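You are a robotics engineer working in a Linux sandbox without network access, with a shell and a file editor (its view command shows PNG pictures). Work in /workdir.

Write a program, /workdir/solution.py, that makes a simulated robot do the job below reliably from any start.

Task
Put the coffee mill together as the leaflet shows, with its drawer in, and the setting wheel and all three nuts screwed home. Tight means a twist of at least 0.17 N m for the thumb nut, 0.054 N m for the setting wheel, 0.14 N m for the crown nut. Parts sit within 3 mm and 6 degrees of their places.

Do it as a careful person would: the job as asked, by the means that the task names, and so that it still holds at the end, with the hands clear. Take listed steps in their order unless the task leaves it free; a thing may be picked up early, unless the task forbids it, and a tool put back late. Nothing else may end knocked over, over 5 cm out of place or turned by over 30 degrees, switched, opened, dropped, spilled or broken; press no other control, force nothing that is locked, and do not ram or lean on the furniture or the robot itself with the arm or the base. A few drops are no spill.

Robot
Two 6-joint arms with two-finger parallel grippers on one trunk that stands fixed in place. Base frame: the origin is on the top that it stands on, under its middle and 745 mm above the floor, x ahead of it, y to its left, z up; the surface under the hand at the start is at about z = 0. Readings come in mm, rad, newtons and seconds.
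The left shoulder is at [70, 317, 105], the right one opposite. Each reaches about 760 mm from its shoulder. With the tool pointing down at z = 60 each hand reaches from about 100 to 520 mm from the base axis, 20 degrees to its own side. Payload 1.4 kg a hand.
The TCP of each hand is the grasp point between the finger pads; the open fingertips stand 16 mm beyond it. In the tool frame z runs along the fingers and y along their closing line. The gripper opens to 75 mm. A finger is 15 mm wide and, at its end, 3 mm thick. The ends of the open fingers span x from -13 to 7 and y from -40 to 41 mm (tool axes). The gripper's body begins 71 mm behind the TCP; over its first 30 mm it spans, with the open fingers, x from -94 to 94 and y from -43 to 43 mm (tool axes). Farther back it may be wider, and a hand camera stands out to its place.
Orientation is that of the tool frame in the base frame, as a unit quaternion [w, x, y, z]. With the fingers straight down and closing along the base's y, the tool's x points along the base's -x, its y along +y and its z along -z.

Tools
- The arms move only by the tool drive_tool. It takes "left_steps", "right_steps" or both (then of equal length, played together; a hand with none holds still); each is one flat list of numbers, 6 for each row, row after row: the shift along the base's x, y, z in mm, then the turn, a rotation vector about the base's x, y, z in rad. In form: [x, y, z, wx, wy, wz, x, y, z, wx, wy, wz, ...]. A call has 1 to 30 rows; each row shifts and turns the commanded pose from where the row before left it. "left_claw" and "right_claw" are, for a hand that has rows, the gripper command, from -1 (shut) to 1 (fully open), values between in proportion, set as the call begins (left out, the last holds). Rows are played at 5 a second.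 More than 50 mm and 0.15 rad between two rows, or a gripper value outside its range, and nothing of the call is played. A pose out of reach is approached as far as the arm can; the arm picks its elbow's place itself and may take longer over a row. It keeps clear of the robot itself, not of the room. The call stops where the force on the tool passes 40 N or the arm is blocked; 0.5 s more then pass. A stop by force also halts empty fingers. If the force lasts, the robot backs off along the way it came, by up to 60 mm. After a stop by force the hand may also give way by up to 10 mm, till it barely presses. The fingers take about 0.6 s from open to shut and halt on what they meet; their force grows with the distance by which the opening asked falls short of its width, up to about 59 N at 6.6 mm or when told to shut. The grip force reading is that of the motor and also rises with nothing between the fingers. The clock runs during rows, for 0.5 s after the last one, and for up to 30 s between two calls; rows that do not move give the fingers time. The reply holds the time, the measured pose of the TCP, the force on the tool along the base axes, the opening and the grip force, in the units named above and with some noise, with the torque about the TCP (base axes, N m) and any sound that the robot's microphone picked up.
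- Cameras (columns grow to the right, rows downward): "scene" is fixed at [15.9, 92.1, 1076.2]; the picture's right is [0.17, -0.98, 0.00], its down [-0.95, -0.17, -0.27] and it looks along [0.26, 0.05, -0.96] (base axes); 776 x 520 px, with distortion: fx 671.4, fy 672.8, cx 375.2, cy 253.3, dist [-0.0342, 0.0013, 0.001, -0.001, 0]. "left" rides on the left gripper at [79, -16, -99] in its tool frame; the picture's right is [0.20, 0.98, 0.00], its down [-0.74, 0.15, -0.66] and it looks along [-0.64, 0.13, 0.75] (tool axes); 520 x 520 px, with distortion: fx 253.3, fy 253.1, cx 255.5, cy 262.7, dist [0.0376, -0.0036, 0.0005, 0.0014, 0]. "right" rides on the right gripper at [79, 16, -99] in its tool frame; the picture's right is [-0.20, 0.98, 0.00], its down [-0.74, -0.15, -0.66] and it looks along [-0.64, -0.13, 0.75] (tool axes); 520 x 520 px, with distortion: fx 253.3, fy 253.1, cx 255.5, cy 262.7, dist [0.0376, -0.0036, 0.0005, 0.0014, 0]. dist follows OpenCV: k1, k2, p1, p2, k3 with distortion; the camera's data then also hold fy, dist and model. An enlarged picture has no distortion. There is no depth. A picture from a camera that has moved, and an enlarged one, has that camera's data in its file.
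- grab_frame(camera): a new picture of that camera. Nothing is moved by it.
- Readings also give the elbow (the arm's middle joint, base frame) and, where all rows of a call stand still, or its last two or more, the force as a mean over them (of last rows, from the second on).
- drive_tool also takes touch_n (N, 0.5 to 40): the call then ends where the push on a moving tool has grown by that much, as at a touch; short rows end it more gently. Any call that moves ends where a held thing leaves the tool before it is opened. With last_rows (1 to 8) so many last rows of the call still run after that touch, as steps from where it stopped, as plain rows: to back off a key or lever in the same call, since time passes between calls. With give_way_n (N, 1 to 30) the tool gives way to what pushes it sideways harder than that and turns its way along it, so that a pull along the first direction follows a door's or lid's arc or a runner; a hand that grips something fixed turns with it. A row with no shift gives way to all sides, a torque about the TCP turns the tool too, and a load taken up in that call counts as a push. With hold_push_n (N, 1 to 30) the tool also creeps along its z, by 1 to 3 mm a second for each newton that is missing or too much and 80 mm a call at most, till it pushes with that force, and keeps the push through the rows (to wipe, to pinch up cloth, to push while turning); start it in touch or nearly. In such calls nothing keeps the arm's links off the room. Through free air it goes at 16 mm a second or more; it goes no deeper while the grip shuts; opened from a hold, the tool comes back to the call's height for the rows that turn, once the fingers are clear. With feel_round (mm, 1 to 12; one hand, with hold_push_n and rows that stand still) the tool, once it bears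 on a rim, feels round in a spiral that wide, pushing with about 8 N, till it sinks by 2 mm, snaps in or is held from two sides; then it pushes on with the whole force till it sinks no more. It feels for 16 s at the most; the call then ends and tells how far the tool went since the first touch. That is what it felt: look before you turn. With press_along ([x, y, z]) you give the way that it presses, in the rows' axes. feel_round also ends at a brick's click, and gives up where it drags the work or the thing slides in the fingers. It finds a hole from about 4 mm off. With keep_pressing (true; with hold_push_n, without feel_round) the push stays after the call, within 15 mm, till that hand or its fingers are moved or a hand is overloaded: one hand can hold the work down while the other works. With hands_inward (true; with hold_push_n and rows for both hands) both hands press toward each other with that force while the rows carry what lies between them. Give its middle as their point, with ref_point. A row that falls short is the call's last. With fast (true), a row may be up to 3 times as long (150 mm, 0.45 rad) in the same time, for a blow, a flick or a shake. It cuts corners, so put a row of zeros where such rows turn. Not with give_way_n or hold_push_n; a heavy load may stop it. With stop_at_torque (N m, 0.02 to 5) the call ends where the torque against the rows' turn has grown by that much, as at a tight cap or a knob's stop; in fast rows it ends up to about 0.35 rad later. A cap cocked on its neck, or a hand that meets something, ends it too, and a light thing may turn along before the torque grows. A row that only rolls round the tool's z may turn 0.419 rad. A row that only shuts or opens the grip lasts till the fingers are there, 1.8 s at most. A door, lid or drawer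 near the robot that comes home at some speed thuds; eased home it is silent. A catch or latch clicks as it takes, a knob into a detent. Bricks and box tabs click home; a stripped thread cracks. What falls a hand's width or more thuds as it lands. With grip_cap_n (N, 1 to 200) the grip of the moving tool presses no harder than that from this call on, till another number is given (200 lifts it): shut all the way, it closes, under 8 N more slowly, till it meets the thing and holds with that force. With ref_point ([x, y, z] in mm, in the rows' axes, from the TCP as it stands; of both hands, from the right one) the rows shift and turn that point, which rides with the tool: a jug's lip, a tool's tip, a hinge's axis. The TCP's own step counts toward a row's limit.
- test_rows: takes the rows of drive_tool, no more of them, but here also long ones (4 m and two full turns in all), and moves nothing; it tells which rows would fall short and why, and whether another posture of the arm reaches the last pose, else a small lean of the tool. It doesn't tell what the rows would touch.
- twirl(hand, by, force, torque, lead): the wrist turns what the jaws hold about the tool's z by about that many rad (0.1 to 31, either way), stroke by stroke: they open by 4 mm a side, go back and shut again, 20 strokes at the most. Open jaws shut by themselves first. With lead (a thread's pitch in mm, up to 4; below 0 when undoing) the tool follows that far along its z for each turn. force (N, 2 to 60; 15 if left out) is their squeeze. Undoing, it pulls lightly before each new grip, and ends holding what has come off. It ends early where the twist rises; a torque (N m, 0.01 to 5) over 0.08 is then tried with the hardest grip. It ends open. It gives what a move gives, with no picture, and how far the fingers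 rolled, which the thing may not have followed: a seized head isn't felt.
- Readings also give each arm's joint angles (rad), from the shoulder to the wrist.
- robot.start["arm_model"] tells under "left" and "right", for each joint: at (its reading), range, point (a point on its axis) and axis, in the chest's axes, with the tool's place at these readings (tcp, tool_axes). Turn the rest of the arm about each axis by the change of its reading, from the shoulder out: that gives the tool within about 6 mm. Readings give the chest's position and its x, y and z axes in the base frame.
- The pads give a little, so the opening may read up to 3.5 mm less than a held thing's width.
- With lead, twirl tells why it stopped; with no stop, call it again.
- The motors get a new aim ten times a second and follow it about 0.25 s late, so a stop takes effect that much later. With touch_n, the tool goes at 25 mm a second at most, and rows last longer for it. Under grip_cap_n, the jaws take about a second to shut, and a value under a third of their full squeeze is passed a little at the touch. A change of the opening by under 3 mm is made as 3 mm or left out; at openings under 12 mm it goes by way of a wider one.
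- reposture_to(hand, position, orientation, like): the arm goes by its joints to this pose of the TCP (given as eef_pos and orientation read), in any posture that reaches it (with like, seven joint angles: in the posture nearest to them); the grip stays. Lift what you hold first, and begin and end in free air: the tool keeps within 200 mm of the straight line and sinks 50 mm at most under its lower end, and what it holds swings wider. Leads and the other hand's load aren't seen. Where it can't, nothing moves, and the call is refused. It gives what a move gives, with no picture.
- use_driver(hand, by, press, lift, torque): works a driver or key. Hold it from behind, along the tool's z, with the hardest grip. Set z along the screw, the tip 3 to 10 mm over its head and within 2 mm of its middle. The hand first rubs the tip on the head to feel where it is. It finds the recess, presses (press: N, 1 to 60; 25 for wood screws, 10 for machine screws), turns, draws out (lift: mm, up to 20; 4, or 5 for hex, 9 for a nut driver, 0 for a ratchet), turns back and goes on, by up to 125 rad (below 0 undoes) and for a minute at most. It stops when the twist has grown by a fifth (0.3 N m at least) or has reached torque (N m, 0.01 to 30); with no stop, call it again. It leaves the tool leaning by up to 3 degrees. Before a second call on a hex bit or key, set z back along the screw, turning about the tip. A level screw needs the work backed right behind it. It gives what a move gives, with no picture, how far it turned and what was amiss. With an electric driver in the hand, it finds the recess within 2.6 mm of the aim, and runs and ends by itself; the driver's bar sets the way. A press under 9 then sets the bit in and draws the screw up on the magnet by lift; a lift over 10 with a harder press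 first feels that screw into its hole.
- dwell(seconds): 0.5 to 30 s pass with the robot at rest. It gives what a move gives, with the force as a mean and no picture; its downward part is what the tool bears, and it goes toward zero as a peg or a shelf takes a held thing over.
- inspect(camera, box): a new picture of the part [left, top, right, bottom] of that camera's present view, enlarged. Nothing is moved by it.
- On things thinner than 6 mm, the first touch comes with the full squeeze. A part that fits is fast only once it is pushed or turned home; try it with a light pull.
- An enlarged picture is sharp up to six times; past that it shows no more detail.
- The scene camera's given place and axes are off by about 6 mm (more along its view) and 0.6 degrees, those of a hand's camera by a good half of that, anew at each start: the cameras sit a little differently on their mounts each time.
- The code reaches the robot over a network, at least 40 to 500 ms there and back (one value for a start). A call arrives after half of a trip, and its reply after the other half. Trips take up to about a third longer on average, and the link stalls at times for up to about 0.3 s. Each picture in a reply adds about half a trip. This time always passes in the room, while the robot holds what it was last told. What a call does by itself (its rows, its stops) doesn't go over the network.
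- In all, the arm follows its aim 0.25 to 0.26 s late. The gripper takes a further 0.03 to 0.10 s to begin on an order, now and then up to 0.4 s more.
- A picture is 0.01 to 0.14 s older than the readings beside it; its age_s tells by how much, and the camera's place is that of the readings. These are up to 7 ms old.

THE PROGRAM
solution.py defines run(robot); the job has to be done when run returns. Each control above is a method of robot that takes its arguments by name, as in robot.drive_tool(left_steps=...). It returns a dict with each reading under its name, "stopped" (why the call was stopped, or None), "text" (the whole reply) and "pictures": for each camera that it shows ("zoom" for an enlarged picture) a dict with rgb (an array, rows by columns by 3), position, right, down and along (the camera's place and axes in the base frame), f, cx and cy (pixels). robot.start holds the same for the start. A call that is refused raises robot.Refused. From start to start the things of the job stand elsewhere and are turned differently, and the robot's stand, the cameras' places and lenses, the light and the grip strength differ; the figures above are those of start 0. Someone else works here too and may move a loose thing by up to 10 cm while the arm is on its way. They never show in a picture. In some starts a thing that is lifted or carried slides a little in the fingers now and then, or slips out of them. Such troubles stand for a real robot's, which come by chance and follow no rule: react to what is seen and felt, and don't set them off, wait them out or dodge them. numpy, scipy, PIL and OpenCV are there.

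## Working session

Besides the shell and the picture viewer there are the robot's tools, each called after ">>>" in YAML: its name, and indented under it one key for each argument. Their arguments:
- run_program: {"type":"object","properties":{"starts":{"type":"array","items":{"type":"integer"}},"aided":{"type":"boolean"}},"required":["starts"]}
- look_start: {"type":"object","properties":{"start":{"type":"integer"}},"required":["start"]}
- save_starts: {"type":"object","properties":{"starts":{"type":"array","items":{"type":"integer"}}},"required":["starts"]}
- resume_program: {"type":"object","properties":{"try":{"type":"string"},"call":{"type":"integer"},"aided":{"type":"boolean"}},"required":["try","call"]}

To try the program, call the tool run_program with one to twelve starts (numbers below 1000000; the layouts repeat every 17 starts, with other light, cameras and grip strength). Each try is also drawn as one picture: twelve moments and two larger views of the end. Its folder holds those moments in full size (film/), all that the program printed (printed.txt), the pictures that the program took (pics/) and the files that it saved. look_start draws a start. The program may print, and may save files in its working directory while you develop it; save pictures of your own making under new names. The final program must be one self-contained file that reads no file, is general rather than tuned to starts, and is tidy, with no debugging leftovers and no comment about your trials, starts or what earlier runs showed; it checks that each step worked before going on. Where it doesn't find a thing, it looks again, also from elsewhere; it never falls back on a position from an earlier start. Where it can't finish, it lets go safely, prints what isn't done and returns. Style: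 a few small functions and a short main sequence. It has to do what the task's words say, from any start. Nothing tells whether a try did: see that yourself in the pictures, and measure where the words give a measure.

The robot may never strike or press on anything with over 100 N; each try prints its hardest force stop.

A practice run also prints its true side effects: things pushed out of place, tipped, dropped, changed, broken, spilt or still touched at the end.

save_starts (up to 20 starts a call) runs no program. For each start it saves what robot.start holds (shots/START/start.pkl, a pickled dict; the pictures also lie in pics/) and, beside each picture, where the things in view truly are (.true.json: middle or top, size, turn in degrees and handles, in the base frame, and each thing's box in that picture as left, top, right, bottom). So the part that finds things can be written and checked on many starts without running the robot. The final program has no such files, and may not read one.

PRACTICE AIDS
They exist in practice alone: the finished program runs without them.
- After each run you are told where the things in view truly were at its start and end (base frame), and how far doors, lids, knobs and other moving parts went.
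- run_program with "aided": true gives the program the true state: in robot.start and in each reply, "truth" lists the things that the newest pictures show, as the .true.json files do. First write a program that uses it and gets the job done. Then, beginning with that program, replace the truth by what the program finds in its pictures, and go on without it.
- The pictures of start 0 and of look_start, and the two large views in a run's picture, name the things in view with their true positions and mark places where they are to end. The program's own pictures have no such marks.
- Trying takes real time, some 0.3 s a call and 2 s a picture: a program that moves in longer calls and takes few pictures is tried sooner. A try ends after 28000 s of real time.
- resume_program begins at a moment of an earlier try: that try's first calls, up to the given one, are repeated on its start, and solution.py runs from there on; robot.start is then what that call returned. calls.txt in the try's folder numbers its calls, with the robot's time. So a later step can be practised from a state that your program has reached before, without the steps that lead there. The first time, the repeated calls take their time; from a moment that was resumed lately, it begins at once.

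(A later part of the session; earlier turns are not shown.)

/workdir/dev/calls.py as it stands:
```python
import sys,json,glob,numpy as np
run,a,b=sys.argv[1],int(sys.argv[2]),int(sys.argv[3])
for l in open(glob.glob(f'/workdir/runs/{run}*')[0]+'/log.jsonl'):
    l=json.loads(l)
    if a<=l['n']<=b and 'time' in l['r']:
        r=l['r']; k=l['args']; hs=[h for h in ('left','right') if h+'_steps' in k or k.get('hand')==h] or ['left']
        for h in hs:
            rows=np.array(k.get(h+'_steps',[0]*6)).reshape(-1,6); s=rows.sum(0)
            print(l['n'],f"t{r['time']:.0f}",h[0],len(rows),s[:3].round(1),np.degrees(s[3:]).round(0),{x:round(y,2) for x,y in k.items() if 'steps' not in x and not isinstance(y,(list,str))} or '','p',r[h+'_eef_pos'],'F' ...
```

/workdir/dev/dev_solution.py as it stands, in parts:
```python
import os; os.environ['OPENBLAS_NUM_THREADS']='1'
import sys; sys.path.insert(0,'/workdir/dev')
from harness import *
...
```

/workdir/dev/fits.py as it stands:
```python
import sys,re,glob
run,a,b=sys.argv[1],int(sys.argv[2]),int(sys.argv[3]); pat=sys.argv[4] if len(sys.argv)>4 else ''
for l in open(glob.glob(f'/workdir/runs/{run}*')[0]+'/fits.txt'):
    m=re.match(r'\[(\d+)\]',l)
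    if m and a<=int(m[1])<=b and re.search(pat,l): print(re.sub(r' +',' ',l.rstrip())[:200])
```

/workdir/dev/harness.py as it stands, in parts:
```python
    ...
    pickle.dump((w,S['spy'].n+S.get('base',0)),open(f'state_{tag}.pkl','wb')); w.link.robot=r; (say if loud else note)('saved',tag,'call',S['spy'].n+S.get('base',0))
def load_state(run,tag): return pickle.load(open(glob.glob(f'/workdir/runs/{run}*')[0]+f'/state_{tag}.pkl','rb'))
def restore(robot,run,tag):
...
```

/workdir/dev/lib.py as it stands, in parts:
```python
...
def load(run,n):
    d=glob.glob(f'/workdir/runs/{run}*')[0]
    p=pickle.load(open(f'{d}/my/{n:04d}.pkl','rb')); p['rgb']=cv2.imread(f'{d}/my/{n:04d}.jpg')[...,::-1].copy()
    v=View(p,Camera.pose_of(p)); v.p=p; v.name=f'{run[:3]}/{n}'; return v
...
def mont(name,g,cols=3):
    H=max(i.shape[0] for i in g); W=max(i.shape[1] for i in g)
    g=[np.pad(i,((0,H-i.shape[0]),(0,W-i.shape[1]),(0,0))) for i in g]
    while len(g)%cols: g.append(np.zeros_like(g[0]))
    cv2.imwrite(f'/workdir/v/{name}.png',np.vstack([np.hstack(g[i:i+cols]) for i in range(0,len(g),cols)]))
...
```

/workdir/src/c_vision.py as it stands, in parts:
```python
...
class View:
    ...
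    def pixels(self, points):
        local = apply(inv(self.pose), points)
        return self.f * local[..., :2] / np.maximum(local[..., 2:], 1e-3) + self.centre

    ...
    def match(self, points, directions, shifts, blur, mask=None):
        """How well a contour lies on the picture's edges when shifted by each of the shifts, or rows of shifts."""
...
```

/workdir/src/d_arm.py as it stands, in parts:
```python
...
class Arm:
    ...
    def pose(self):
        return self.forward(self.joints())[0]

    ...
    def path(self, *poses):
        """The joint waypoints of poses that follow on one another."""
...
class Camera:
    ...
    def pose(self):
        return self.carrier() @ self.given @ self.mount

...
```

View /workdir/v/out.png

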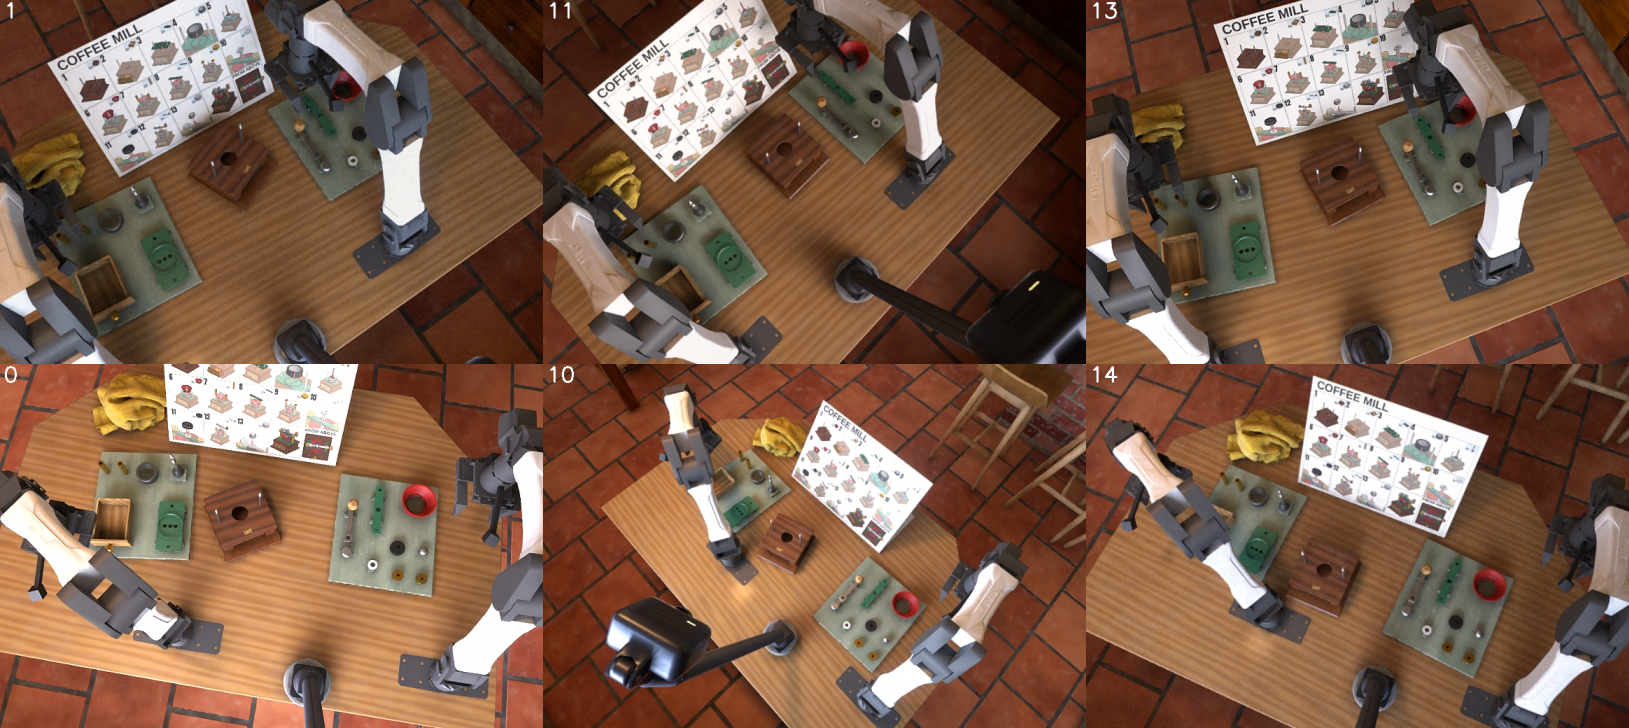

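```bash
cd /workdir && cat > /tmp/rect.py <<'E'
import sys; sys.path.insert(0,'/workdir/dev')
from harness import *
g=[]
for s in (137,147,146,140):
    run=f'051_start{s}'; v=load(run,3); w,_=load_state(run,'cal')
    X,Y=np.mgrid[850:-200:-2,900:-800:-2]
    P=np.stack([X,Y,0*X],-1).astype(float); px=v.pixels(P.reshape(-1,3)).reshape(*X.shape,2).astype(np.float32)
    im=cv2.remap(v.rgb[...,::-1].copy(),px,None,cv2.INTER_LINEAR)
    for x in range(-100,801,100): cv2.line(im,(0,(850-x)//2),(900,(850-x)//2),(90,90,90),1); cv2.putText(im,str(x),(0,(850-x)//2),0,.4,(255,255,255))
    for y in range(-700,801,100): cv2.line(im,((900-y)//2,0),((900-y)//2,600),(90,90,90),1); cv2.putText(im,str(y),((900-y)//2,12),0,.4,(255,255,255))
    cv2.putText(im,f"{s} "+str([b.pose[:2,3].round().tolist() for b in w.boards]),(20,510),0,.6,(0,255,255),2); g.append(im)
mont('out',g,2)
E
python3 /tmp/rect.py
```

```text
(no output)
```

View /workdir/v/out.png

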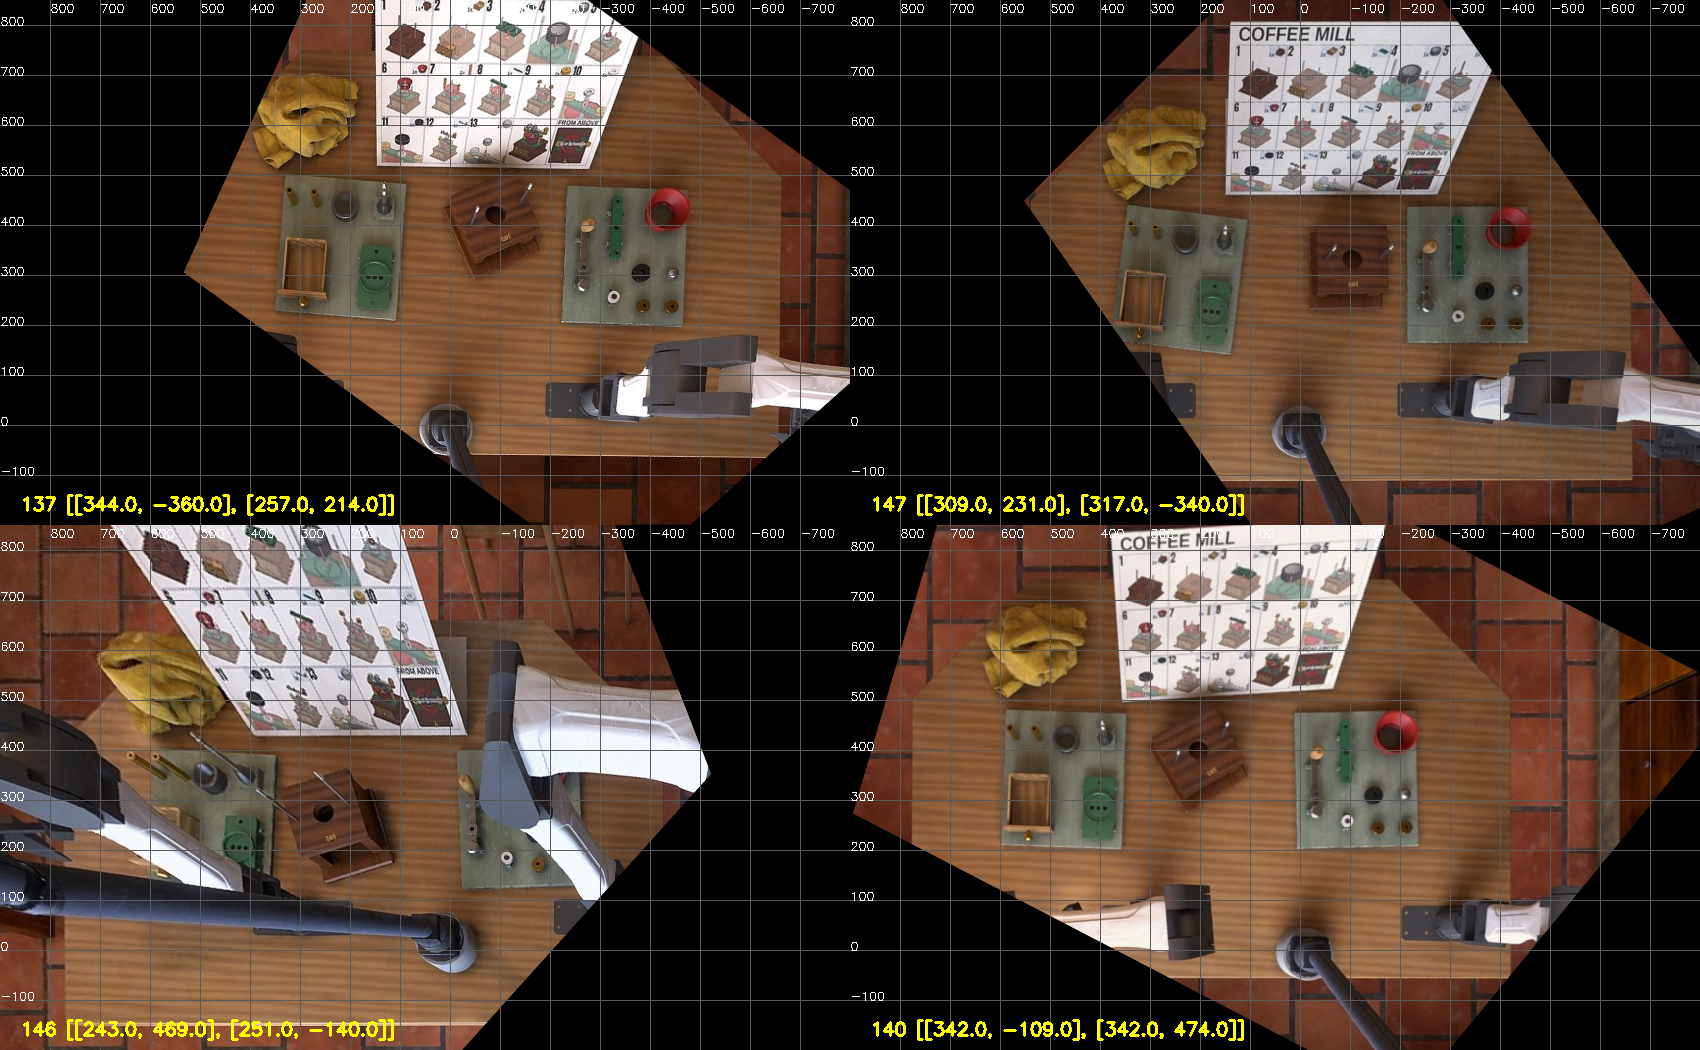

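```bash
cd /workdir && grep -H "WRONG" runs/051*/out.txt | cut -c1-150 | head -20; grep -h "board" runs/051_start137/out.txt | cut -c1-150; python3 dev/fits.py 051_start137 38 56 "board" | head -70
```

```text
runs/051_start136/out.txt:[608 t=1121]   found second pillar [605] (298.8,457.3,6.5 yaw 0.3 tilt 15.5) [-2, 20, 17] 0 WRONG
runs/051_start136/out.txt:[633 t=1189]   found second pillar [630] (297.9,457.3,5.3 yaw 0.1 tilt 14.9) [-3, 20, 16] 0 WRONG
runs/051_start136/out.txt:[658 t=1256]   found second pillar [655] (298.9,457.6,6.0 yaw -0.0 tilt 15.1) [-2, 21, 16] 0 WRONG
runs/051_start136/out.txt:[687 t=1328]   found second pillar [683] (297.6,457.2,4.9 yaw -0.5 tilt 14.7) [-3, 20, 15] 0 WRONG
runs/051_start136/out.txt:[718 t=1402]   found second pillar [714] (254.7,166.3,8.0 yaw 0.6 tilt 0.0) [16, 26, -59] 0 WRONG
runs/051_start137/out.txt:[80 t=188]   found spindle [75, 76] (446.6,110.0,17.6 yaw 2.0 tilt 1.2) [16, -14, -5] 0 WRONG
runs/051_start143/out.txt:[10 t=17]   found box [6] (391.0,173.0,1.7 yaw -106.6 tilt 0.0) [6, -17, 2] 0 WRONG
runs/051_start147/out.txt:[82 t=203]   found spindle [74, 75] (388.9,134.6,12.6 yaw -0.8 tilt 0.5) [20, -8, -10] 0 WRONG
[39 t=97]   found first board [38] (336.4,-344.8,0.0 yaw 87.8 tilt 0.0) ?
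[40 t=97]   found second board [38] (353.8,218.9,0.0 yaw 85.6 tilt 0.0) ?
[43 t=110]   found first board [42] (346.2,-360.0,2.0 yaw 88.0 tilt 0.0) ?
[47 t=121]   found second board [46] (256.9,213.8,1.3 yaw 85.2 tilt 0.0) ?
[39] fit locate [39] board 0.79/677 (334.4,-342.2,5.9 yaw 87.8 tilt 0.4)[-2. 4.8 5.8 -0.3 0.3 -1.7]
[39] fit locate [39] board 0.48/673 (322.2,-363.2,-6.2 yaw 177.5 tilt 2.0)[ 1.5 -1.9 -6.2 -1.5 -1.2 -2. ]
[39] fit locate [39] board 0.68/675 (335.9,-345.4,1.1 yaw 87.9 tilt 0.1)[-0.5 -0.5 1.1 0. -0.1 0.1]
[40] fit locate [40] board 0.94/557 (350.1,218.0,10.4 yaw 85.6 tilt 0.8)[-3.9 -1. 10.4 0.6 0.5 -0.5]
[40] fit locate [40] board 0.50/621 (338.9,208.8,-4.3 yaw 174.9 tilt 3.1)[ 1.1 1. -4.3 -2.4 -2. -1.1]
[40] fit locate [40] board 0.73/618 (352.5,218.6,3.3 yaw 85.5 tilt 0.2)[-1.3 -0.4 3.2 0.1 -0.1 -0.1]
[43] fit locate [43] board 0.80/402 (346.2,-359.3,2.2 yaw 87.8 tilt 0.7)[ 0.5 -0.1 2.2 -0.7 -0.1 -0.2]
[43] fit locate [43] board 0.69/300 (331.7,-343.8,3.7 yaw 178.0 tilt 0.5)[-0. 2.9 3.8 0. -0.5 -0.1]
[43] fit locate [43] board 0.75/403 (346.2,-360.0,2.0 yaw 88.0 tilt 0.0)[-1.5 -0.2 2. -0. -0. 0.1]
[47] fit locate [47] board 0.81/180 (255.9,213.8,1.8 yaw 85.2 tilt 0.4)[-2.4 0.7 1.8 0.2 -0.4 -0.3]
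[47] fit locate [47] board 0.54/184 (275.0,225.2,-1.3 yaw 175.1 tilt 0.4)[ 1.1 -1.2 -1.3 0.3 -0.2 -0.4]
[47] fit locate [47] board 0.81/181 (256.9,213.8,1.3 yaw 85.2 tilt 0.0)[ 0.4 0.3 1.3 -0. -0. -0. ]
[49] fit gauge [49] board 0.77/338 (349.4,-364.6,4.0 yaw 87.7 tilt 0.8)[-1.2 0.8 2. -0.8 0.1 -0.2]
[51] fit gauge [51] board 0.77/283 (349.2,-358.1,4.2 yaw 87.8 tilt 0.8)[-1.7 4.2 2.2 -0.8 0. -0.1]
[53] fit gauge [53] board 0.43/346 (283.3,208.0,4.6 yaw 86.0 tilt 0.7)[ 0.4 -0.3 3.3 -0.7 0.1 0.8]
[55] fit gauge [55] board 0.40/379 (281.9,210.0,1.6 yaw 85.3 tilt 0.5)[-2. 0.5 0.3 -0.5 0. 0.2]
```

```bash
cd /workdir && for s in 136 139 141; do echo "=== $s"; sed -n '/== burr ring/,$p' runs/051_start$s/out.txt | grep -v "NOT found" | cut -c1-250 | head -48; done
```

```text
=== 136
[253 t=507] == burr ring cpu 101
[254 t=514]    >> drive_tool None stops so far: 1, the hardest at 40 N
[256 t=516]    >> drive_tool None stops so far: 1, the hardest at 40 N
[257 t=518]    >> drive_tool None stops so far: 1, the hardest at 40 N
[258 t=519]    >> drive_tool None stops so far: 1, the hardest at 40 N
[260 t=522]    >> drive_tool None stops so far: 1, the hardest at 40 N
[261 t=524]    >> drive_tool None stops so far: 1, the hardest at 40 N
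[262 t=525]    >> drive_tool None stops so far: 1, the hardest at 40 N
[263 t=525]   took left 50.1 r 386 spin 27 hold [-1. -0. -3.  0.  1. -0.]
[264 t=532]    >> drive_tool None stops so far: 1, the hardest at 40 N
[265 t=534]    >> drive_tool None stops so far: 1, the hardest at 40 N
[270 t=538]    >> drive_tool None stops so far: 1, the hardest at 40 N
[271 t=540]    >> drive_tool None stops so far: 1, the hardest at 40 N
[272 t=542]    >> drive_tool None stops so far: 1, the hardest at 40 N
[273 t=543]    >> drive_tool None stops so far: 1, the hardest at 40 N
[274 t=544]    >> drive_tool None stops so far: 1, the hardest at 40 N
[275 t=546]    >> drive_tool None stops so far: 1, the hardest at 40 N
[276 t=547]    >> drive_tool None stops so far: 1, the hardest at 40 N
[277 t=549]    >> drive_tool None stops so far: 1, the hardest at 40 N
[280 t=551]    >> drive_tool None stops so far: 1, the hardest at 40 N
[283 t=554]    >> drive_tool None stops so far: 1, the hardest at 40 N
[284 t=555]    >> drive_tool None stops so far: 1, the hardest at 40 N
[286 t=555]   sits True [-0.6  0.5  0.   0.   0.   0.2] [([-1.2, 0.5, 69.0], -79.0, 0)]
[286 t=555] == spindle cpu 104
[287 t=562]    >> drive_tool None stops so far: 1, the hardest at 40 N
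[289 t=564]    >> drive_tool None stops so far: 1, the hardest at 40 N
[291 t=566]    >> drive_tool None stops so far: 1, the hardest at 40 N
[292 t=567]    >> drive_tool None stops so far: 1, the hardest at 40 N
[293 t=569]    >> drive_tool None stops so far: 1, the hardest at 40 N
[294 t=570]    >> drive_tool None stops so far: 1, the hardest at 40 N
[295 t=570]   took left 9.2 r 380 spin 9 hold [-2. -1. -1.  1. -1. -1.]
[296 t=575]    >> drive_tool None stops so far: 1, the hardest at 40 N
[297 t=578]    >> drive_tool None stops so far: 1, the hardest at 40 N
[302 t=582]    >> drive_tool None stops so far: 1, the hardest at 40 N
[305 t=585]    >> drive_tool None stops so far: 1, the hardest at 40 N
[306 t=586]    >> drive_tool None stops so far: 1, the hardest at 40 N
[309 t=589]    >> drive_tool None stops so far: 1, the hardest at 40 N
[310 t=590]    >> drive_tool None stops so far: 1, the hardest at 40 N
[313 t=592]    >> drive_tool None stops so far: 1, the hardest at 40 N
[316 t=595]    >> drive_tool None stops so far: 1, the hardest at 40 N
[319 t=597]    >> drive_tool None stops so far: 1, the hardest at 40 N
[320 t=598]    >> drive_tool None stops so far: 1, the hardest at 40 N
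[322 t=598]   sits True [-1.3 -0.1  0.   0.   0.  32.8] [([-2.2, 0.5, 69.5], -58.0, 0)]
[322 t=598] == hopper cpu 109
[323 t=605]    >> drive_tool None stops so far: 1, the hardest at 40 N
[325 t=607]    >> drive_tool None stops so far: 1, the hardest at 40 N
[327 t=610]    >> drive_tool None stops so far: 1, the hardest at 40 N
[328 t=615]    >> drive_tool None stops so far: 1, the hardest at 40 N
=== 139
[204 t=358] == burr ring cpu 93
[212 t=371]   took left 50.5 r 386 spin 20 hold [ 0. -0.  0. -0.  0.  0.]
[232 t=395]   peck 71.6
[237 t=402]   peck 71.8
[246 t=406]   sits True [-0.1 -0.5  0.   0.   0.  -1.2] [([0.4, -0.4, 69.0], -103.0, 1)]
[246 t=406] == spindle cpu 98
[256 t=419]   took left 9.1 r 357 spin 9 hold [-1. -1. -3.  0.  0. -0.]
[273 t=437]   sits True [-1.2 -0.3  0.   0.   0.  -0.2] [([-0.6, -0.3, 69.5], -90.0, 0)]
[273 t=437] == hopper cpu 101
[282 t=455]   took right 36.9 r 381 spin 6 hold [-1.  0.  2. -1. -1. -0.]
[307 t=490]   peck 87.5
[312 t=497]   peck 87.7
[317 t=504]   peck 87.6
[328 t=514]   peck 86.8
[333 t=521]   peck 86.9
[341 t=524]   sits True [-0.1 -0.1  3.9  0.2  3.  88.7] [([0.4, 0.5, 85.0], -1.0, 3)]
[341 t=524] TROUBLE the hopper doesn't sit right ['attach'] [([257.0, 107.0, 101.0], -82.0, 3, [82.0, 120.0])]
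[347 t=538]   found box [346] (254.2,109.6,2.9 yaw -79.8 tilt 0.0) [-2, 2, 3] 1
[347 t=538] == hopper cpu 124
[366 t=577]   sits False [ 0.   0.   0.   0.   0.  89.5] [([-0.7, -0.3, 127.0], 1.0, 2)]
[366 t=577] TROUBLE the hopper isn't on the mill ['attach'] [([256.0, 108.0, 143.0], -80.0, 2, [126.0, 161.0])]
[375 t=589]   found box [371] (254.5,110.0,2.3 yaw -79.7 tilt 0.0) [-2, 3, 2] 1
[381 t=608]   sits False [ 0.   0.   0.   0.   0.  89.6] [([-60.4, -44.5, 176.0], 6.0, 13)]
[459 t=742] TROUBLE the hopper can't be found ['recover', 'find'] [([347.0, 507.0, 191.0], 7.0, 13, [163.0, 220.0])]
[467 t=751]   found box [463] (254.4,109.7,2.4 yaw -79.8 tilt 0.0) [-2, 2, 2] 1
[474 t=776]   sits False [ 0.  0.  0.  0.  0. 90.] [([-59.2, -43.7, 176.0], 7.0, 12)]
[550 t=908] TROUBLE the hopper can't be found ['recover', 'find'] [([348.0, 509.0, 190.0], 9.0, 12, [162.0, 218.0])]
[558 t=917]   found box [554] (254.1,109.5,2.5 yaw -79.8 tilt 0.0) [-2, 2, 3] 1
[565 t=942]   sits False [ 0.   0.   0.   0.   0.  90.5] [([-59.9, -41.5, 172.0], 8.0, 13)]
[644 t=1080] TROUBLE the hopper can't be found ['recover', 'find'] [([351.0, 508.0, 187.0], 9.0, 12, [160.0, 214.0])]
[652 t=1089]   found box [648] (253.7,109.8,2.5 yaw -79.9 tilt 0.0) [-3, 2, 2] 1
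[659 t=1117]   sits False [ 0.  0.  0.  0.  0. 91.] [([-59.2, -43.7, 170.0], 8.0, 12)]
[739 t=1257] TROUBLE the hopper can't be found ['recover', 'find'] [([351.0, 508.0, 189.0], 9.0, 12, [162.0, 216.0])]
[747 t=1267]   found box [743] (254.1,109.4,2.5 yaw -79.9 tilt 0.0) [-2, 2, 3] 1
[754 t=1292]   sits False [ 0.   0.   0.   0.   0.  91.5] [([-58.9, -41.7, 170.0], 8.0, 12)]
[839 t=1435] TROUBLE the hopper can't be found ['recover', 'find'] [([351.0, 509.0, 184.0], 8.0, 12, [157.0, 212.0])]
=== 141
[227 t=407] == burr ring cpu 95
[236 t=420]   took left 51.1 r 386 spin 22 hold [ 1. -0. -0. -0.  1.  0.]
[261 t=447]   sits True [-0.  -0.   0.   0.   0.   0.2] [([0.4, -0.4, 67.0], -90.0, 0)]
[261 t=447] == spindle cpu 99
[270 t=459]   took left 9.1 r 368 spin 4 hold [ 1. -0.  1.  1. -1. -1.]
[293 t=480]   sits True [-0.8  0.1  0.   0.   0.  12.9] [([-0.6, -0.3, 69.5], -77.0, 0)]
[293 t=480] == hopper cpu 103
[302 t=497]   took right 35.0 r 385 spin 15 hold [ 1.  1. -1. -0.  1.  2.]
[309 t=512] TROUBLE the right hand doesn't reach ['attach', 'present', 'glide', 'path'] [([267.0, 112.0, 133.0], -99.0, 8, [109.0, 157.0])]
[315 t=527]   found box [314] (254.2,107.2,0.0 yaw -80.4 tilt 0.0) [-9, -4, 0] -0
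[315 t=527] == hopper cpu 120
[316 t=527] TROUBLE the right hand doesn't reach ['attach', 'present', 'move', 'route', 'route'] [([283.0, -415.0, 177.0], -153.0, 18, [143.0, 210.0])]
[327 t=555]   found box [326] (253.4,107.0,-0.1 yaw -80.4 tilt 0.0) [-10, -5, 0] -0
[407 t=703] TROUBLE the hopper can't be found ['recover', 'find'] [([191.0, -423.0, 195.0], -171.0, 13, [166.0, 224.0])]
[412 t=713]   found box [411] (253.7,107.2,0.1 yaw -80.4 tilt 0.0) [-10, -4, 0] -0
[496 t=860] TROUBLE the hopper can't be found ['recover', 'find'] [([194.0, -422.0, 195.0], -171.0, 9, [170.0, 220.0])]
[501 t=870]   found box [500] (253.8,107.3,0.1 yaw -80.5 tilt 0.0) [-10, -4, 0] -0
[581 t=1016] TROUBLE the hopper can't be found ['recover', 'find'] [([194.0, -420.0, 193.0], -171.0, 12, [167.0, 220.0])]
[586 t=1026]   found box [585] (253.6,106.9,-0.1 yaw -80.4 tilt 0.0) [-10, -5, 0] -0
[662 t=1176] TROUBLE the hopper can't be found ['recover', 'find'] [([193.0, -424.0, 191.0], -171.0, 11, [164.0, 218.0])]
[667 t=1186]   found box [666] (253.5,107.1,0.2 yaw -80.7 tilt 0.0) [-10, -4, 0] -1
[749 t=1343] TROUBLE the hopper can't be found ['recover', 'find'] [([193.0, -423.0, 190.0], -170.0, 12, [162.0, 218.0])]
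```

```bash
cd /workdir && cat > dev/log.py <<'E'
import sys,re,glob
# log.py run [from-part [to-part]] : compact log
run=sys.argv[1]; a=sys.argv[2] if len(sys.argv)>2 else None; b=sys.argv[3] if len(sys.argv)>3 else None
for d in sorted(glob.glob(f'/workdir/runs/{run}*')):
    print('#####',d.split('/')[-1]); on=not a; last=None; out=[]
    for l in open(d+'/out.txt'):
        if a and '== '+a in l: on=True
        if b and '== '+b in l: on=False
        l=re.sub(r'\|?stops so far: \d+, the hardest at \d+ N','',l.rstrip())
        if not on or 'NOT found' in l or l.endswith('drive_tool None ') or 'saved' in l or ('  found' in l and 'WRONG' not in l and 'box' in l): continue
        l=re.sub(r'; the commanded pose is now the measured one','',l); l=re.sub(r'\|?stopped in row \d+ \(\w+ hand\): the held thing left the tool',' LEFT',l)
        l=re.sub(r' cpu \d+','',l); l=re.sub(r' t=\d+','',l); l=re.sub(r' +',' ',l).replace('.0,',',').replace('.0]',']')
        if re.match(r'\[\d+\] (peck|rub)',l): out[-1]+=' |'+l.split('] ')[1]; continue
        out.append(l[:230])
    print('\n'.join(out))
E
python3 dev/log.py 051 hopper "first pillar" | grep -v "139\b.*found" | cut -c1-260 | head -120
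```

```text
##### 051_start136
[322] == hopper
[330] took right 34.2 r 394 spin 11 hold [ 0. 0. -2. 0. 0. 0.] |peck 88.8 |peck 88.0 |peck 88.0 |peck 87.2 |peck 87.0 |peck 87.0 |peck 87.0 |peck 87.0
[394] TROUBLE the hopper doesn't go down ['attach', 'put_down', 'lower'] [([240, 90, 102], -98, 0, [85, 118])]
[404] == hopper |peck 88.1 |peck 87.5 |peck 87.3 |peck 87.0 |peck 87.1
[469] sits True [-0.6 0.6 2.8 -0.8 -0.2 92.9] [([-0.2, 0.5, 84], -6, 0)]
[469] TROUBLE the hopper doesn't sit right ['attach'] [([239, 90, 100], -97, 0, [84, 117])]
[478] == hopper
[479] >> drive_tool stopped in row 7 (left hand): the force on the tool passed its limit at 40 N (the readings are from after the stop) |stopped in row 7 (left hand): the force on the tool passed its limit at 40 N (the readings ar
[479] TROUBLE the left hand was stopped: stopped in row 7 (left hand): the force on the tool passed its limit at 40 N (the readings are from after the stop) ['attach', 'take_again', 'grasp', 'approach', 'move', 'travel'] [([239, 9
[491] sits True [ 0.1 1.5 0. 0. 0. 92.7] [([-0.2, 0.5, 84], -6, 0)]
[491] == hopper
##### 051_start137

##### 051_start138
[349] == hopper
[357] took right 36.2 r 396 spin 0 hold [-1. -0. 0. 0. -2. 0.]
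[380] sits True [ 0.5 0.7 0. 0. 0. 89.8] [([0.4, 0.5, 81], 0, 0)]
##### 051_start139
[273] == hopper
[282] took right 36.9 r 381 spin 6 hold [-1. 0. 2. -1. -1. -0.] |peck 87.5 |peck 87.7 |peck 87.6 |peck 86.8 |peck 86.9
[341] sits True [-0.1 -0.1 3.9 0.2 3. 88.7] [([0.4, 0.5, 85], -1, 3)]
[341] TROUBLE the hopper doesn't sit right ['attach'] [([257, 107, 101], -82, 3, [82, 120])]
[347] == hopper
[366] sits False [ 0. 0. 0. 0. 0. 89.5] [([-0.7, -0.3, 127], 1, 2)]
[366] TROUBLE the hopper isn't on the mill ['attach'] [([256, 108, 143], -80, 2, [126, 161])]
[381] sits False [ 0. 0. 0. 0. 0. 89.6] [([-60.4, -44.5, 176], 6, 13)]
[459] TROUBLE the hopper can't be found ['recover', 'find'] [([347, 507, 191], 7, 13, [163, 220])]
[474] sits False [ 0. 0. 0. 0. 0. 90.] [([-59.2, -43.7, 176], 7, 12)]
[550] TROUBLE the hopper can't be found ['recover', 'find'] [([348, 509, 190], 9, 12, [162, 218])]
[565] sits False [ 0. 0. 0. 0. 0. 90.5] [([-59.9, -41.5, 172], 8, 13)]
[644] TROUBLE the hopper can't be found ['recover', 'find'] [([351, 508, 187], 9, 12, [160, 214])]
[659] sits False [ 0. 0. 0. 0. 0. 91.] [([-59.2, -43.7, 170], 8, 12)]
[739] TROUBLE the hopper can't be found ['recover', 'find'] [([351, 508, 189], 9, 12, [162, 216])]
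[754] sits False [ 0. 0. 0. 0. 0. 91.5] [([-58.9, -41.7, 170], 8, 12)]
[839] TROUBLE the hopper can't be found ['recover', 'find'] [([351, 509, 184], 8, 12, [157, 212])]
##### 051_start140
[333] == hopper
[342] took right 34.6 r 377 spin 3 hold [-1. 0. -2. -0. 0. -1.] |peck 85.5 |peck 85.8 |peck 85.3
[381] TROUBLE the right hand doesn't reach ['attach', 'put_down', 'lower', 'peck', 'path'] [([256, 108, 102], -81, 2, [85, 120])]
[388] == hopper
[389] TROUBLE the right hand doesn't reach ['attach', 'present', 'move', 'route', 'route'] [([276, -420, 176], -134, 13, [149, 204])]
[403] found hopper [402] (425.3,-173.7,7.1 yaw 10.2 tilt 0.0) [-4, -2, -1] 0
[403] == hopper
[412] took right 33.2 r 380 spin 6 hold [-1. 0. -2. 0. 0. -0.] |peck 85.1
[447] sits True [-0.1 -0.2 0. 0. 0. 91.4] [([0.2, -1.4, 82], -7, 2)]
##### 051_start141
[293] == hopper
[302] took right 35.0 r 385 spin 15 hold [ 1. 1. -1. -0. 1. 2.]
[309] TROUBLE the right hand doesn't reach ['attach', 'present', 'glide', 'path'] [([267, 112, 133], -99, 8, [109, 157])]
[315] == hopper
[316] TROUBLE the right hand doesn't reach ['attach', 'present', 'move', 'route', 'route'] [([283, -415, 177], -153, 18, [143, 210])]
[407] TROUBLE the hopper can't be found ['recover', 'find'] [([191, -423, 195], -171, 13, [166, 224])]
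[496] TROUBLE the hopper can't be found ['recover', 'find'] [([194, -422, 195], -171, 9, [170, 220])]
[581] TROUBLE the hopper can't be found ['recover', 'find'] [([194, -420, 193], -171, 12, [167, 220])]
[662] TROUBLE the hopper can't be found ['recover', 'find'] [([193, -424, 191], -171, 11, [164, 218])]
[749] TROUBLE the hopper can't be found ['recover', 'find'] [([193, -423, 190], -170, 12, [162, 218])]
##### 051_start142
[402] == hopper
[411] took right 34.9 r 380 spin 1 hold [-1. 0. -2. 0. 1. -0.] |peck 86.9
[441] sits True [-1.3 0.6 0. 0. 0. 89.7] [([-1.3, 0.5, 81], 0, 0)]
##### 051_start143
[301] == hopper
[310] took right 34.7 r 380 spin 5 hold [-0. 0. -3. 1. 1. -0.] |peck 87.2 |peck 87.5 |peck 87.9
[355] sits True [-0.9 -0.6 0. 0. 0. 89.7] [([-0.9, -0.3, 81], 0, 0)]
##### 051_start144
[333] == hopper
[341] took right 35.0 r 399 spin 3 hold [-1. -0. -2. 0. 1. 0.]
[363] sits True [-0.6 -0.2 0. 0. 0. 89. ] [([-0.8, 0.5, 81], -1, 0)]
##### 051_start145
[303] == hopper
[311] took right 34.2 r 379 spin 5 hold [ 0. 0. -3. 0. 0. -0.]
[342] sits True [-0.1 -0.5 0. 0. 0. 90.5] [([0, -0.5, 81], -4, 0)]
##### 051_start146
[356] == hopper
[364] took right 35.9 r 286 spin 2 hold [-1. -0. 0. 0. -3. 0.]
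[390] sits True [ 0.1 0.1 0. 0. 0. 90. ] [([0.8, 0.5, 81], 0, 0)]
##### 051_start147
```

```bash
cd /workdir && python3 dev/calls.py 051_start139 334 370 | cut -c1-200; echo;  python3 dev/calls.py 051_start141 297 326 | cut -c1-200
```

```text
336 t523 r 1 [0. 0. 0.] [0. 0. 0.] {'right_claw': -0.47} p [256.2, 100.7, 109.8] F [0.9, 1.5, 0.3] T [0.01, 0.04, -0.03] w 20.5 0.0 
337 t524 r 2 [ 0.4 -1.  45. ] [ 0. -0.  0.]  p [256.9, 100.1, 159.4] F [-2.0, -3.9, -2.8] T [0.06, 0.04, 0.04] w 20.5 0.1 
342 t527 l 2 [ 0.  -0.2 40.7] [ -2. -12.  -0.]  p [376.9, 242.1, 228.2] F [1.1, 0.3, 0.3] T [0.05, 0.07, -0.01] w 74.9 0.0 
343 t528 r 2 [-0.7 -3.  39.3] [ 5. -3. -0.]  p [257.4, 99.4, 187.9] F [-1.0, -2.0, -2.8] T [0.05, -0.01, 0.0] w 20.5 0.0 
344 t534 r 28 [  10.2 -518.9  -19.5] [ -4.   2. -54.] {'right_claw': 1.0} p [269.0, -421.6, 176.4] F [2.8, 0.1, 1.3] T [0.01, 0.02, -0.05] w 74.9 0.0 
345 t538 l 17 [-174.4  -85.1  -27.8] [30. 22. 40.] {'left_claw': 1.0} p [203.0, 155.0, 202.0] F [1.0, -0.4, 2.2] T [0.03, 0.04, -0.01] w 74.9 0.0 
348 t556 l 7 [ 52.1 -52.2 -48.9] [ 1.  3. -6.] {'left_claw': -0.68} p [255.3, 102.9, 152.1] F [1.6, -1.9, 1.8] T [0.0, 0.05, 0.04] w 12.2 0.0 
350 t557 l 3 [-0.9  0.8 -9.1] [ 0. -0.  0.]  p [254.1, 103.4, 142.5] F [1.6, -1.9, 0.9] T [0.04, -0.01, 0.05] w 12.2 0.2 
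352 t559 l 6 [ -0.1   0.1 -34.1] [-0. -0.  1.]  p [253.8, 104.6, 109.6] F [1.8, -2.6, 1.6] T [0.02, 0.0, 0.01] w 12.2 0.1 
353 t560 l 1 [ 0.2 -1.1 -1.3] [-0.  0. -0.]  p [253.8, 103.7, 109.3] F [0.9, -0.5, 0.2] T [0.07, 0.0, 0.02] w 12.2 0.0 
354 t561 l 1 [ 0.3 -0.2 -1. ] [ 0.  0. -0.]  p [253.9, 103.4, 109.3] F [-0.2, 0.1, 0.8] T [0.02, 0.02, 0.03] w 12.2 0.0 
355 t562 l 1 [ 0.2  0.1 -1. ] [0. 0. 0.]  p [254.1, 103.8, 107.1] F [-0.9, 0.7, -0.3] T [0.0, -0.05, 0.04] w 12.2 0.0 
356 t568 l 1 [0. 0. 0.] [0. 0. 0.] {'left_claw': 0.17} p [253.9, 103.0, 107.2] F [-0.8, 0.8, 1.8] T [0.08, -0.04, 0.0] w 35.3 0.0 
357 t573 r 24 [-70.  348.4  10.3] [ 11. -23. 104.] {'right_claw': 1.0} p [197.9, -73.4, 187.9] F [1.1, 0.0, 1.9] T [0.0, 0.04, -0.03] w 74.9 0.1 
361 t576 l 1 [0. 0. 0.] [0. 0. 0.] {'left_claw': -0.47} p [254.2, 103.2, 107.9] F [0.1, -0.9, 1.9] T [0.05, -0.03, 0.0] w 35.0 55.4 
362 t577 l 2 [ 0.4  0.1 45. ] [ 0. -0.  0.]  p [253.9, 104.3, 149.5] F [-2.7, 2.4, -4.1] T [0.0, -0.03, 0.03] w 35.0 55.1 
367 t585 l 1 [0. 0. 0.] [0. 0. 0.] {'left_claw': 0.25} p [253.6, 103.9, 150.0] F [-0.5, 1.3, -1.1] T [0.01, 0.01, -0.02] w 35.7 0.0 
368 t586 l 2 [ 0.4  0.1 40.1] [ 0. -0.  0.]  p [253.9, 103.4, 190.0] F [-1.2, 1.3, -2.7] T [0.01, -0.02, 0.01] w 35.7 0.1 
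369 t587 r 2 [ 0.2 -0.8 40. ] [ 0. -0. -0.]  p [196.6, -75.9, 224.8] F [-1.0, -0.5, -2.9] T [0.05, -0.03, -0.03] w 74.9 0.0 
370 t589 l 8 [-51.8  52.9  10.3] [-2. -3.  7.] {'left_claw': 1.0} p [203.4, 156.8, 200.9] F [0.3, -2.0, 1.8] T [0.01, 0.01, 0.0] w 35.7 0.0 

298 t489 r 6 [  0.8  -0.1 -34. ] [ 0. -0.  0.]  p [447.1, -165.2, 34.4] F [0.0, 1.1, 1.2] T [-0.04, 0.08, -0.06] w 11.5 0.1 
299 t490 r 1 [-1.4  0.  -2. ] [0. 0. 0.]  p [446.4, -165.6, 32.6] F [0.0, 0.3, 1.2] T [-0.01, 0.03, -0.03] w 11.5 0.0 
300 t496 r 1 [0. 0. 0.] [0. 0. 0.] {'right_claw': 0.17} p [446.1, -165.9, 31.8] F [-0.8, -1.4, 2.2] T [-0.08, 0.11, -0.05] w 35.0 0.0 
301 t497 r 2 [-0.3 -0.4 30.1] [-0. -0. -0.]  p [439.7, -168.3, 45.7] F [-0.4, 0.3, -2.6] T [-0.04, -0.01, 0.01] w 35.0 0.0 
303 t502 l 22 [  6.3 318.3   1.6] [ 0. -2. 81.] {'left_claw': 1.0} p [274.8, 425.6, 181.0] F [1.5, 0.0, 1.7] T [-0.01, 0.02, 0.03] w 74.5 0.0 
304 t507 r 19 [-184.9  290.8   98.4] [ 2.  2. -7.]  p [259.5, 124.7, 146.9] F [1.4, 4.7, 1.0] T [0.0, -0.01, -0.02] w 35.3 0.0 
305 t512 l 20 [ 111.3 -179.     7.8] [ -26.  -18. -114.] {'left_claw': 1.0} p [385.9, 246.4, 185.2] F [3.1, -0.5, 1.4] T [0.07, -0.01, 0.01] w 74.5 0.1 
310 t516 l 2 [ 0.2 -0.2 41.1] [ -2. -12.  -0.]  p [385.2, 245.8, 226.9] F [1.7, 0.0, 0.7] T [0.04, 0.03, 0.0] w 74.5 0.2 
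311 t517 r 2 [-1.2 -3.8 41.3] [ 5. -3. -0.]  p [258.3, 119.5, 184.4] F [0.9, 2.9, 0.9] T [0.01, -0.01, -0.05] w 35.3 0.1 
312 t523 r 27 [  22.8 -543.9   -5.3] [ -5.  -1. -57.]  p [282.1, -423.8, 188.6] F [2.3, 0.1, -0.5] T [0.01, -0.04, -0.05] w 35.3 0.0 
313 t527 l 17 [-170.4  -83.7  -22.9] [28. 21. 41.] {'left_claw': 1.0} p [215.4, 161.0, 207.4] F [1.7, -1.4, 1.8] T [-0.03, 0.0, 0.0] w 74.5 0.1 
317 t542 l 2 [ 0.2  0.7 40.6] [-4. -4.  0.]  p [216.1, 161.3, 244.6] F [1.1, -1.5, 0.7] T [0.04, -0.02, 0.0] w 74.5 0.0 
318 t543 r 2 [-0.3  0.1 39.8] [-0.  0. -0.]  p [279.3, -423.1, 228.0] F [-0.6, 1.5, -3.0] T [0.0, -0.02, -0.02] w 36.0 0.1 
319 t547 r 17 [ 168.7  260.3 -175.7] [-3. 18. 64.]  p [450.7, -162.5, 57.8] F [-5.7, -1.5, -1.3] T [-0.07, -0.05, 0.01] w 36.4 0.0 
321 t549 r 3 [ -2.7  -0.2 -12.4] [-1.  1.  0.]  p [448.7, -163.2, 46.5] F [1.3, 0.4, 0.1] T [-0.02, 0.01, -0.06] w 36.4 0.0 
322 t550 r 3 [ -0.5   0.7 -16.1] [0. 0. 0.]  p [448.0, -163.8, 30.8] F [1.9, 1.1, 1.9] T [0.0, 0.02, 0.02] w 36.4 0.0 
323 t552 r 1 [0. 0. 0.] [0. 0. 0.] {'right_claw': -0.47} p [447.8, -163.7, 30.6] F [-0.7, 0.3, 1.9] T [-0.06, -0.03, -0.01] w 36.0 49.7 
324 t553 r 3 [-0.5 -0.8 50. ] [-0. -0. -0.]  p [444.2, -165.4, 70.8] F [-2.2, -0.7, -2.9] T [0.03, -0.03, 0.02] w 36.0 50.2 
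325 t555 l 6 [ -1.2  -1.7 -41.3] [ 4.  5. -0.] {'left_claw': 1.0} p [214.2, 161.0, 205.9] F [-0.3, -0.9, -0.2] T [0.0, -0.02, 0.01] w 74.5 0.0 
```

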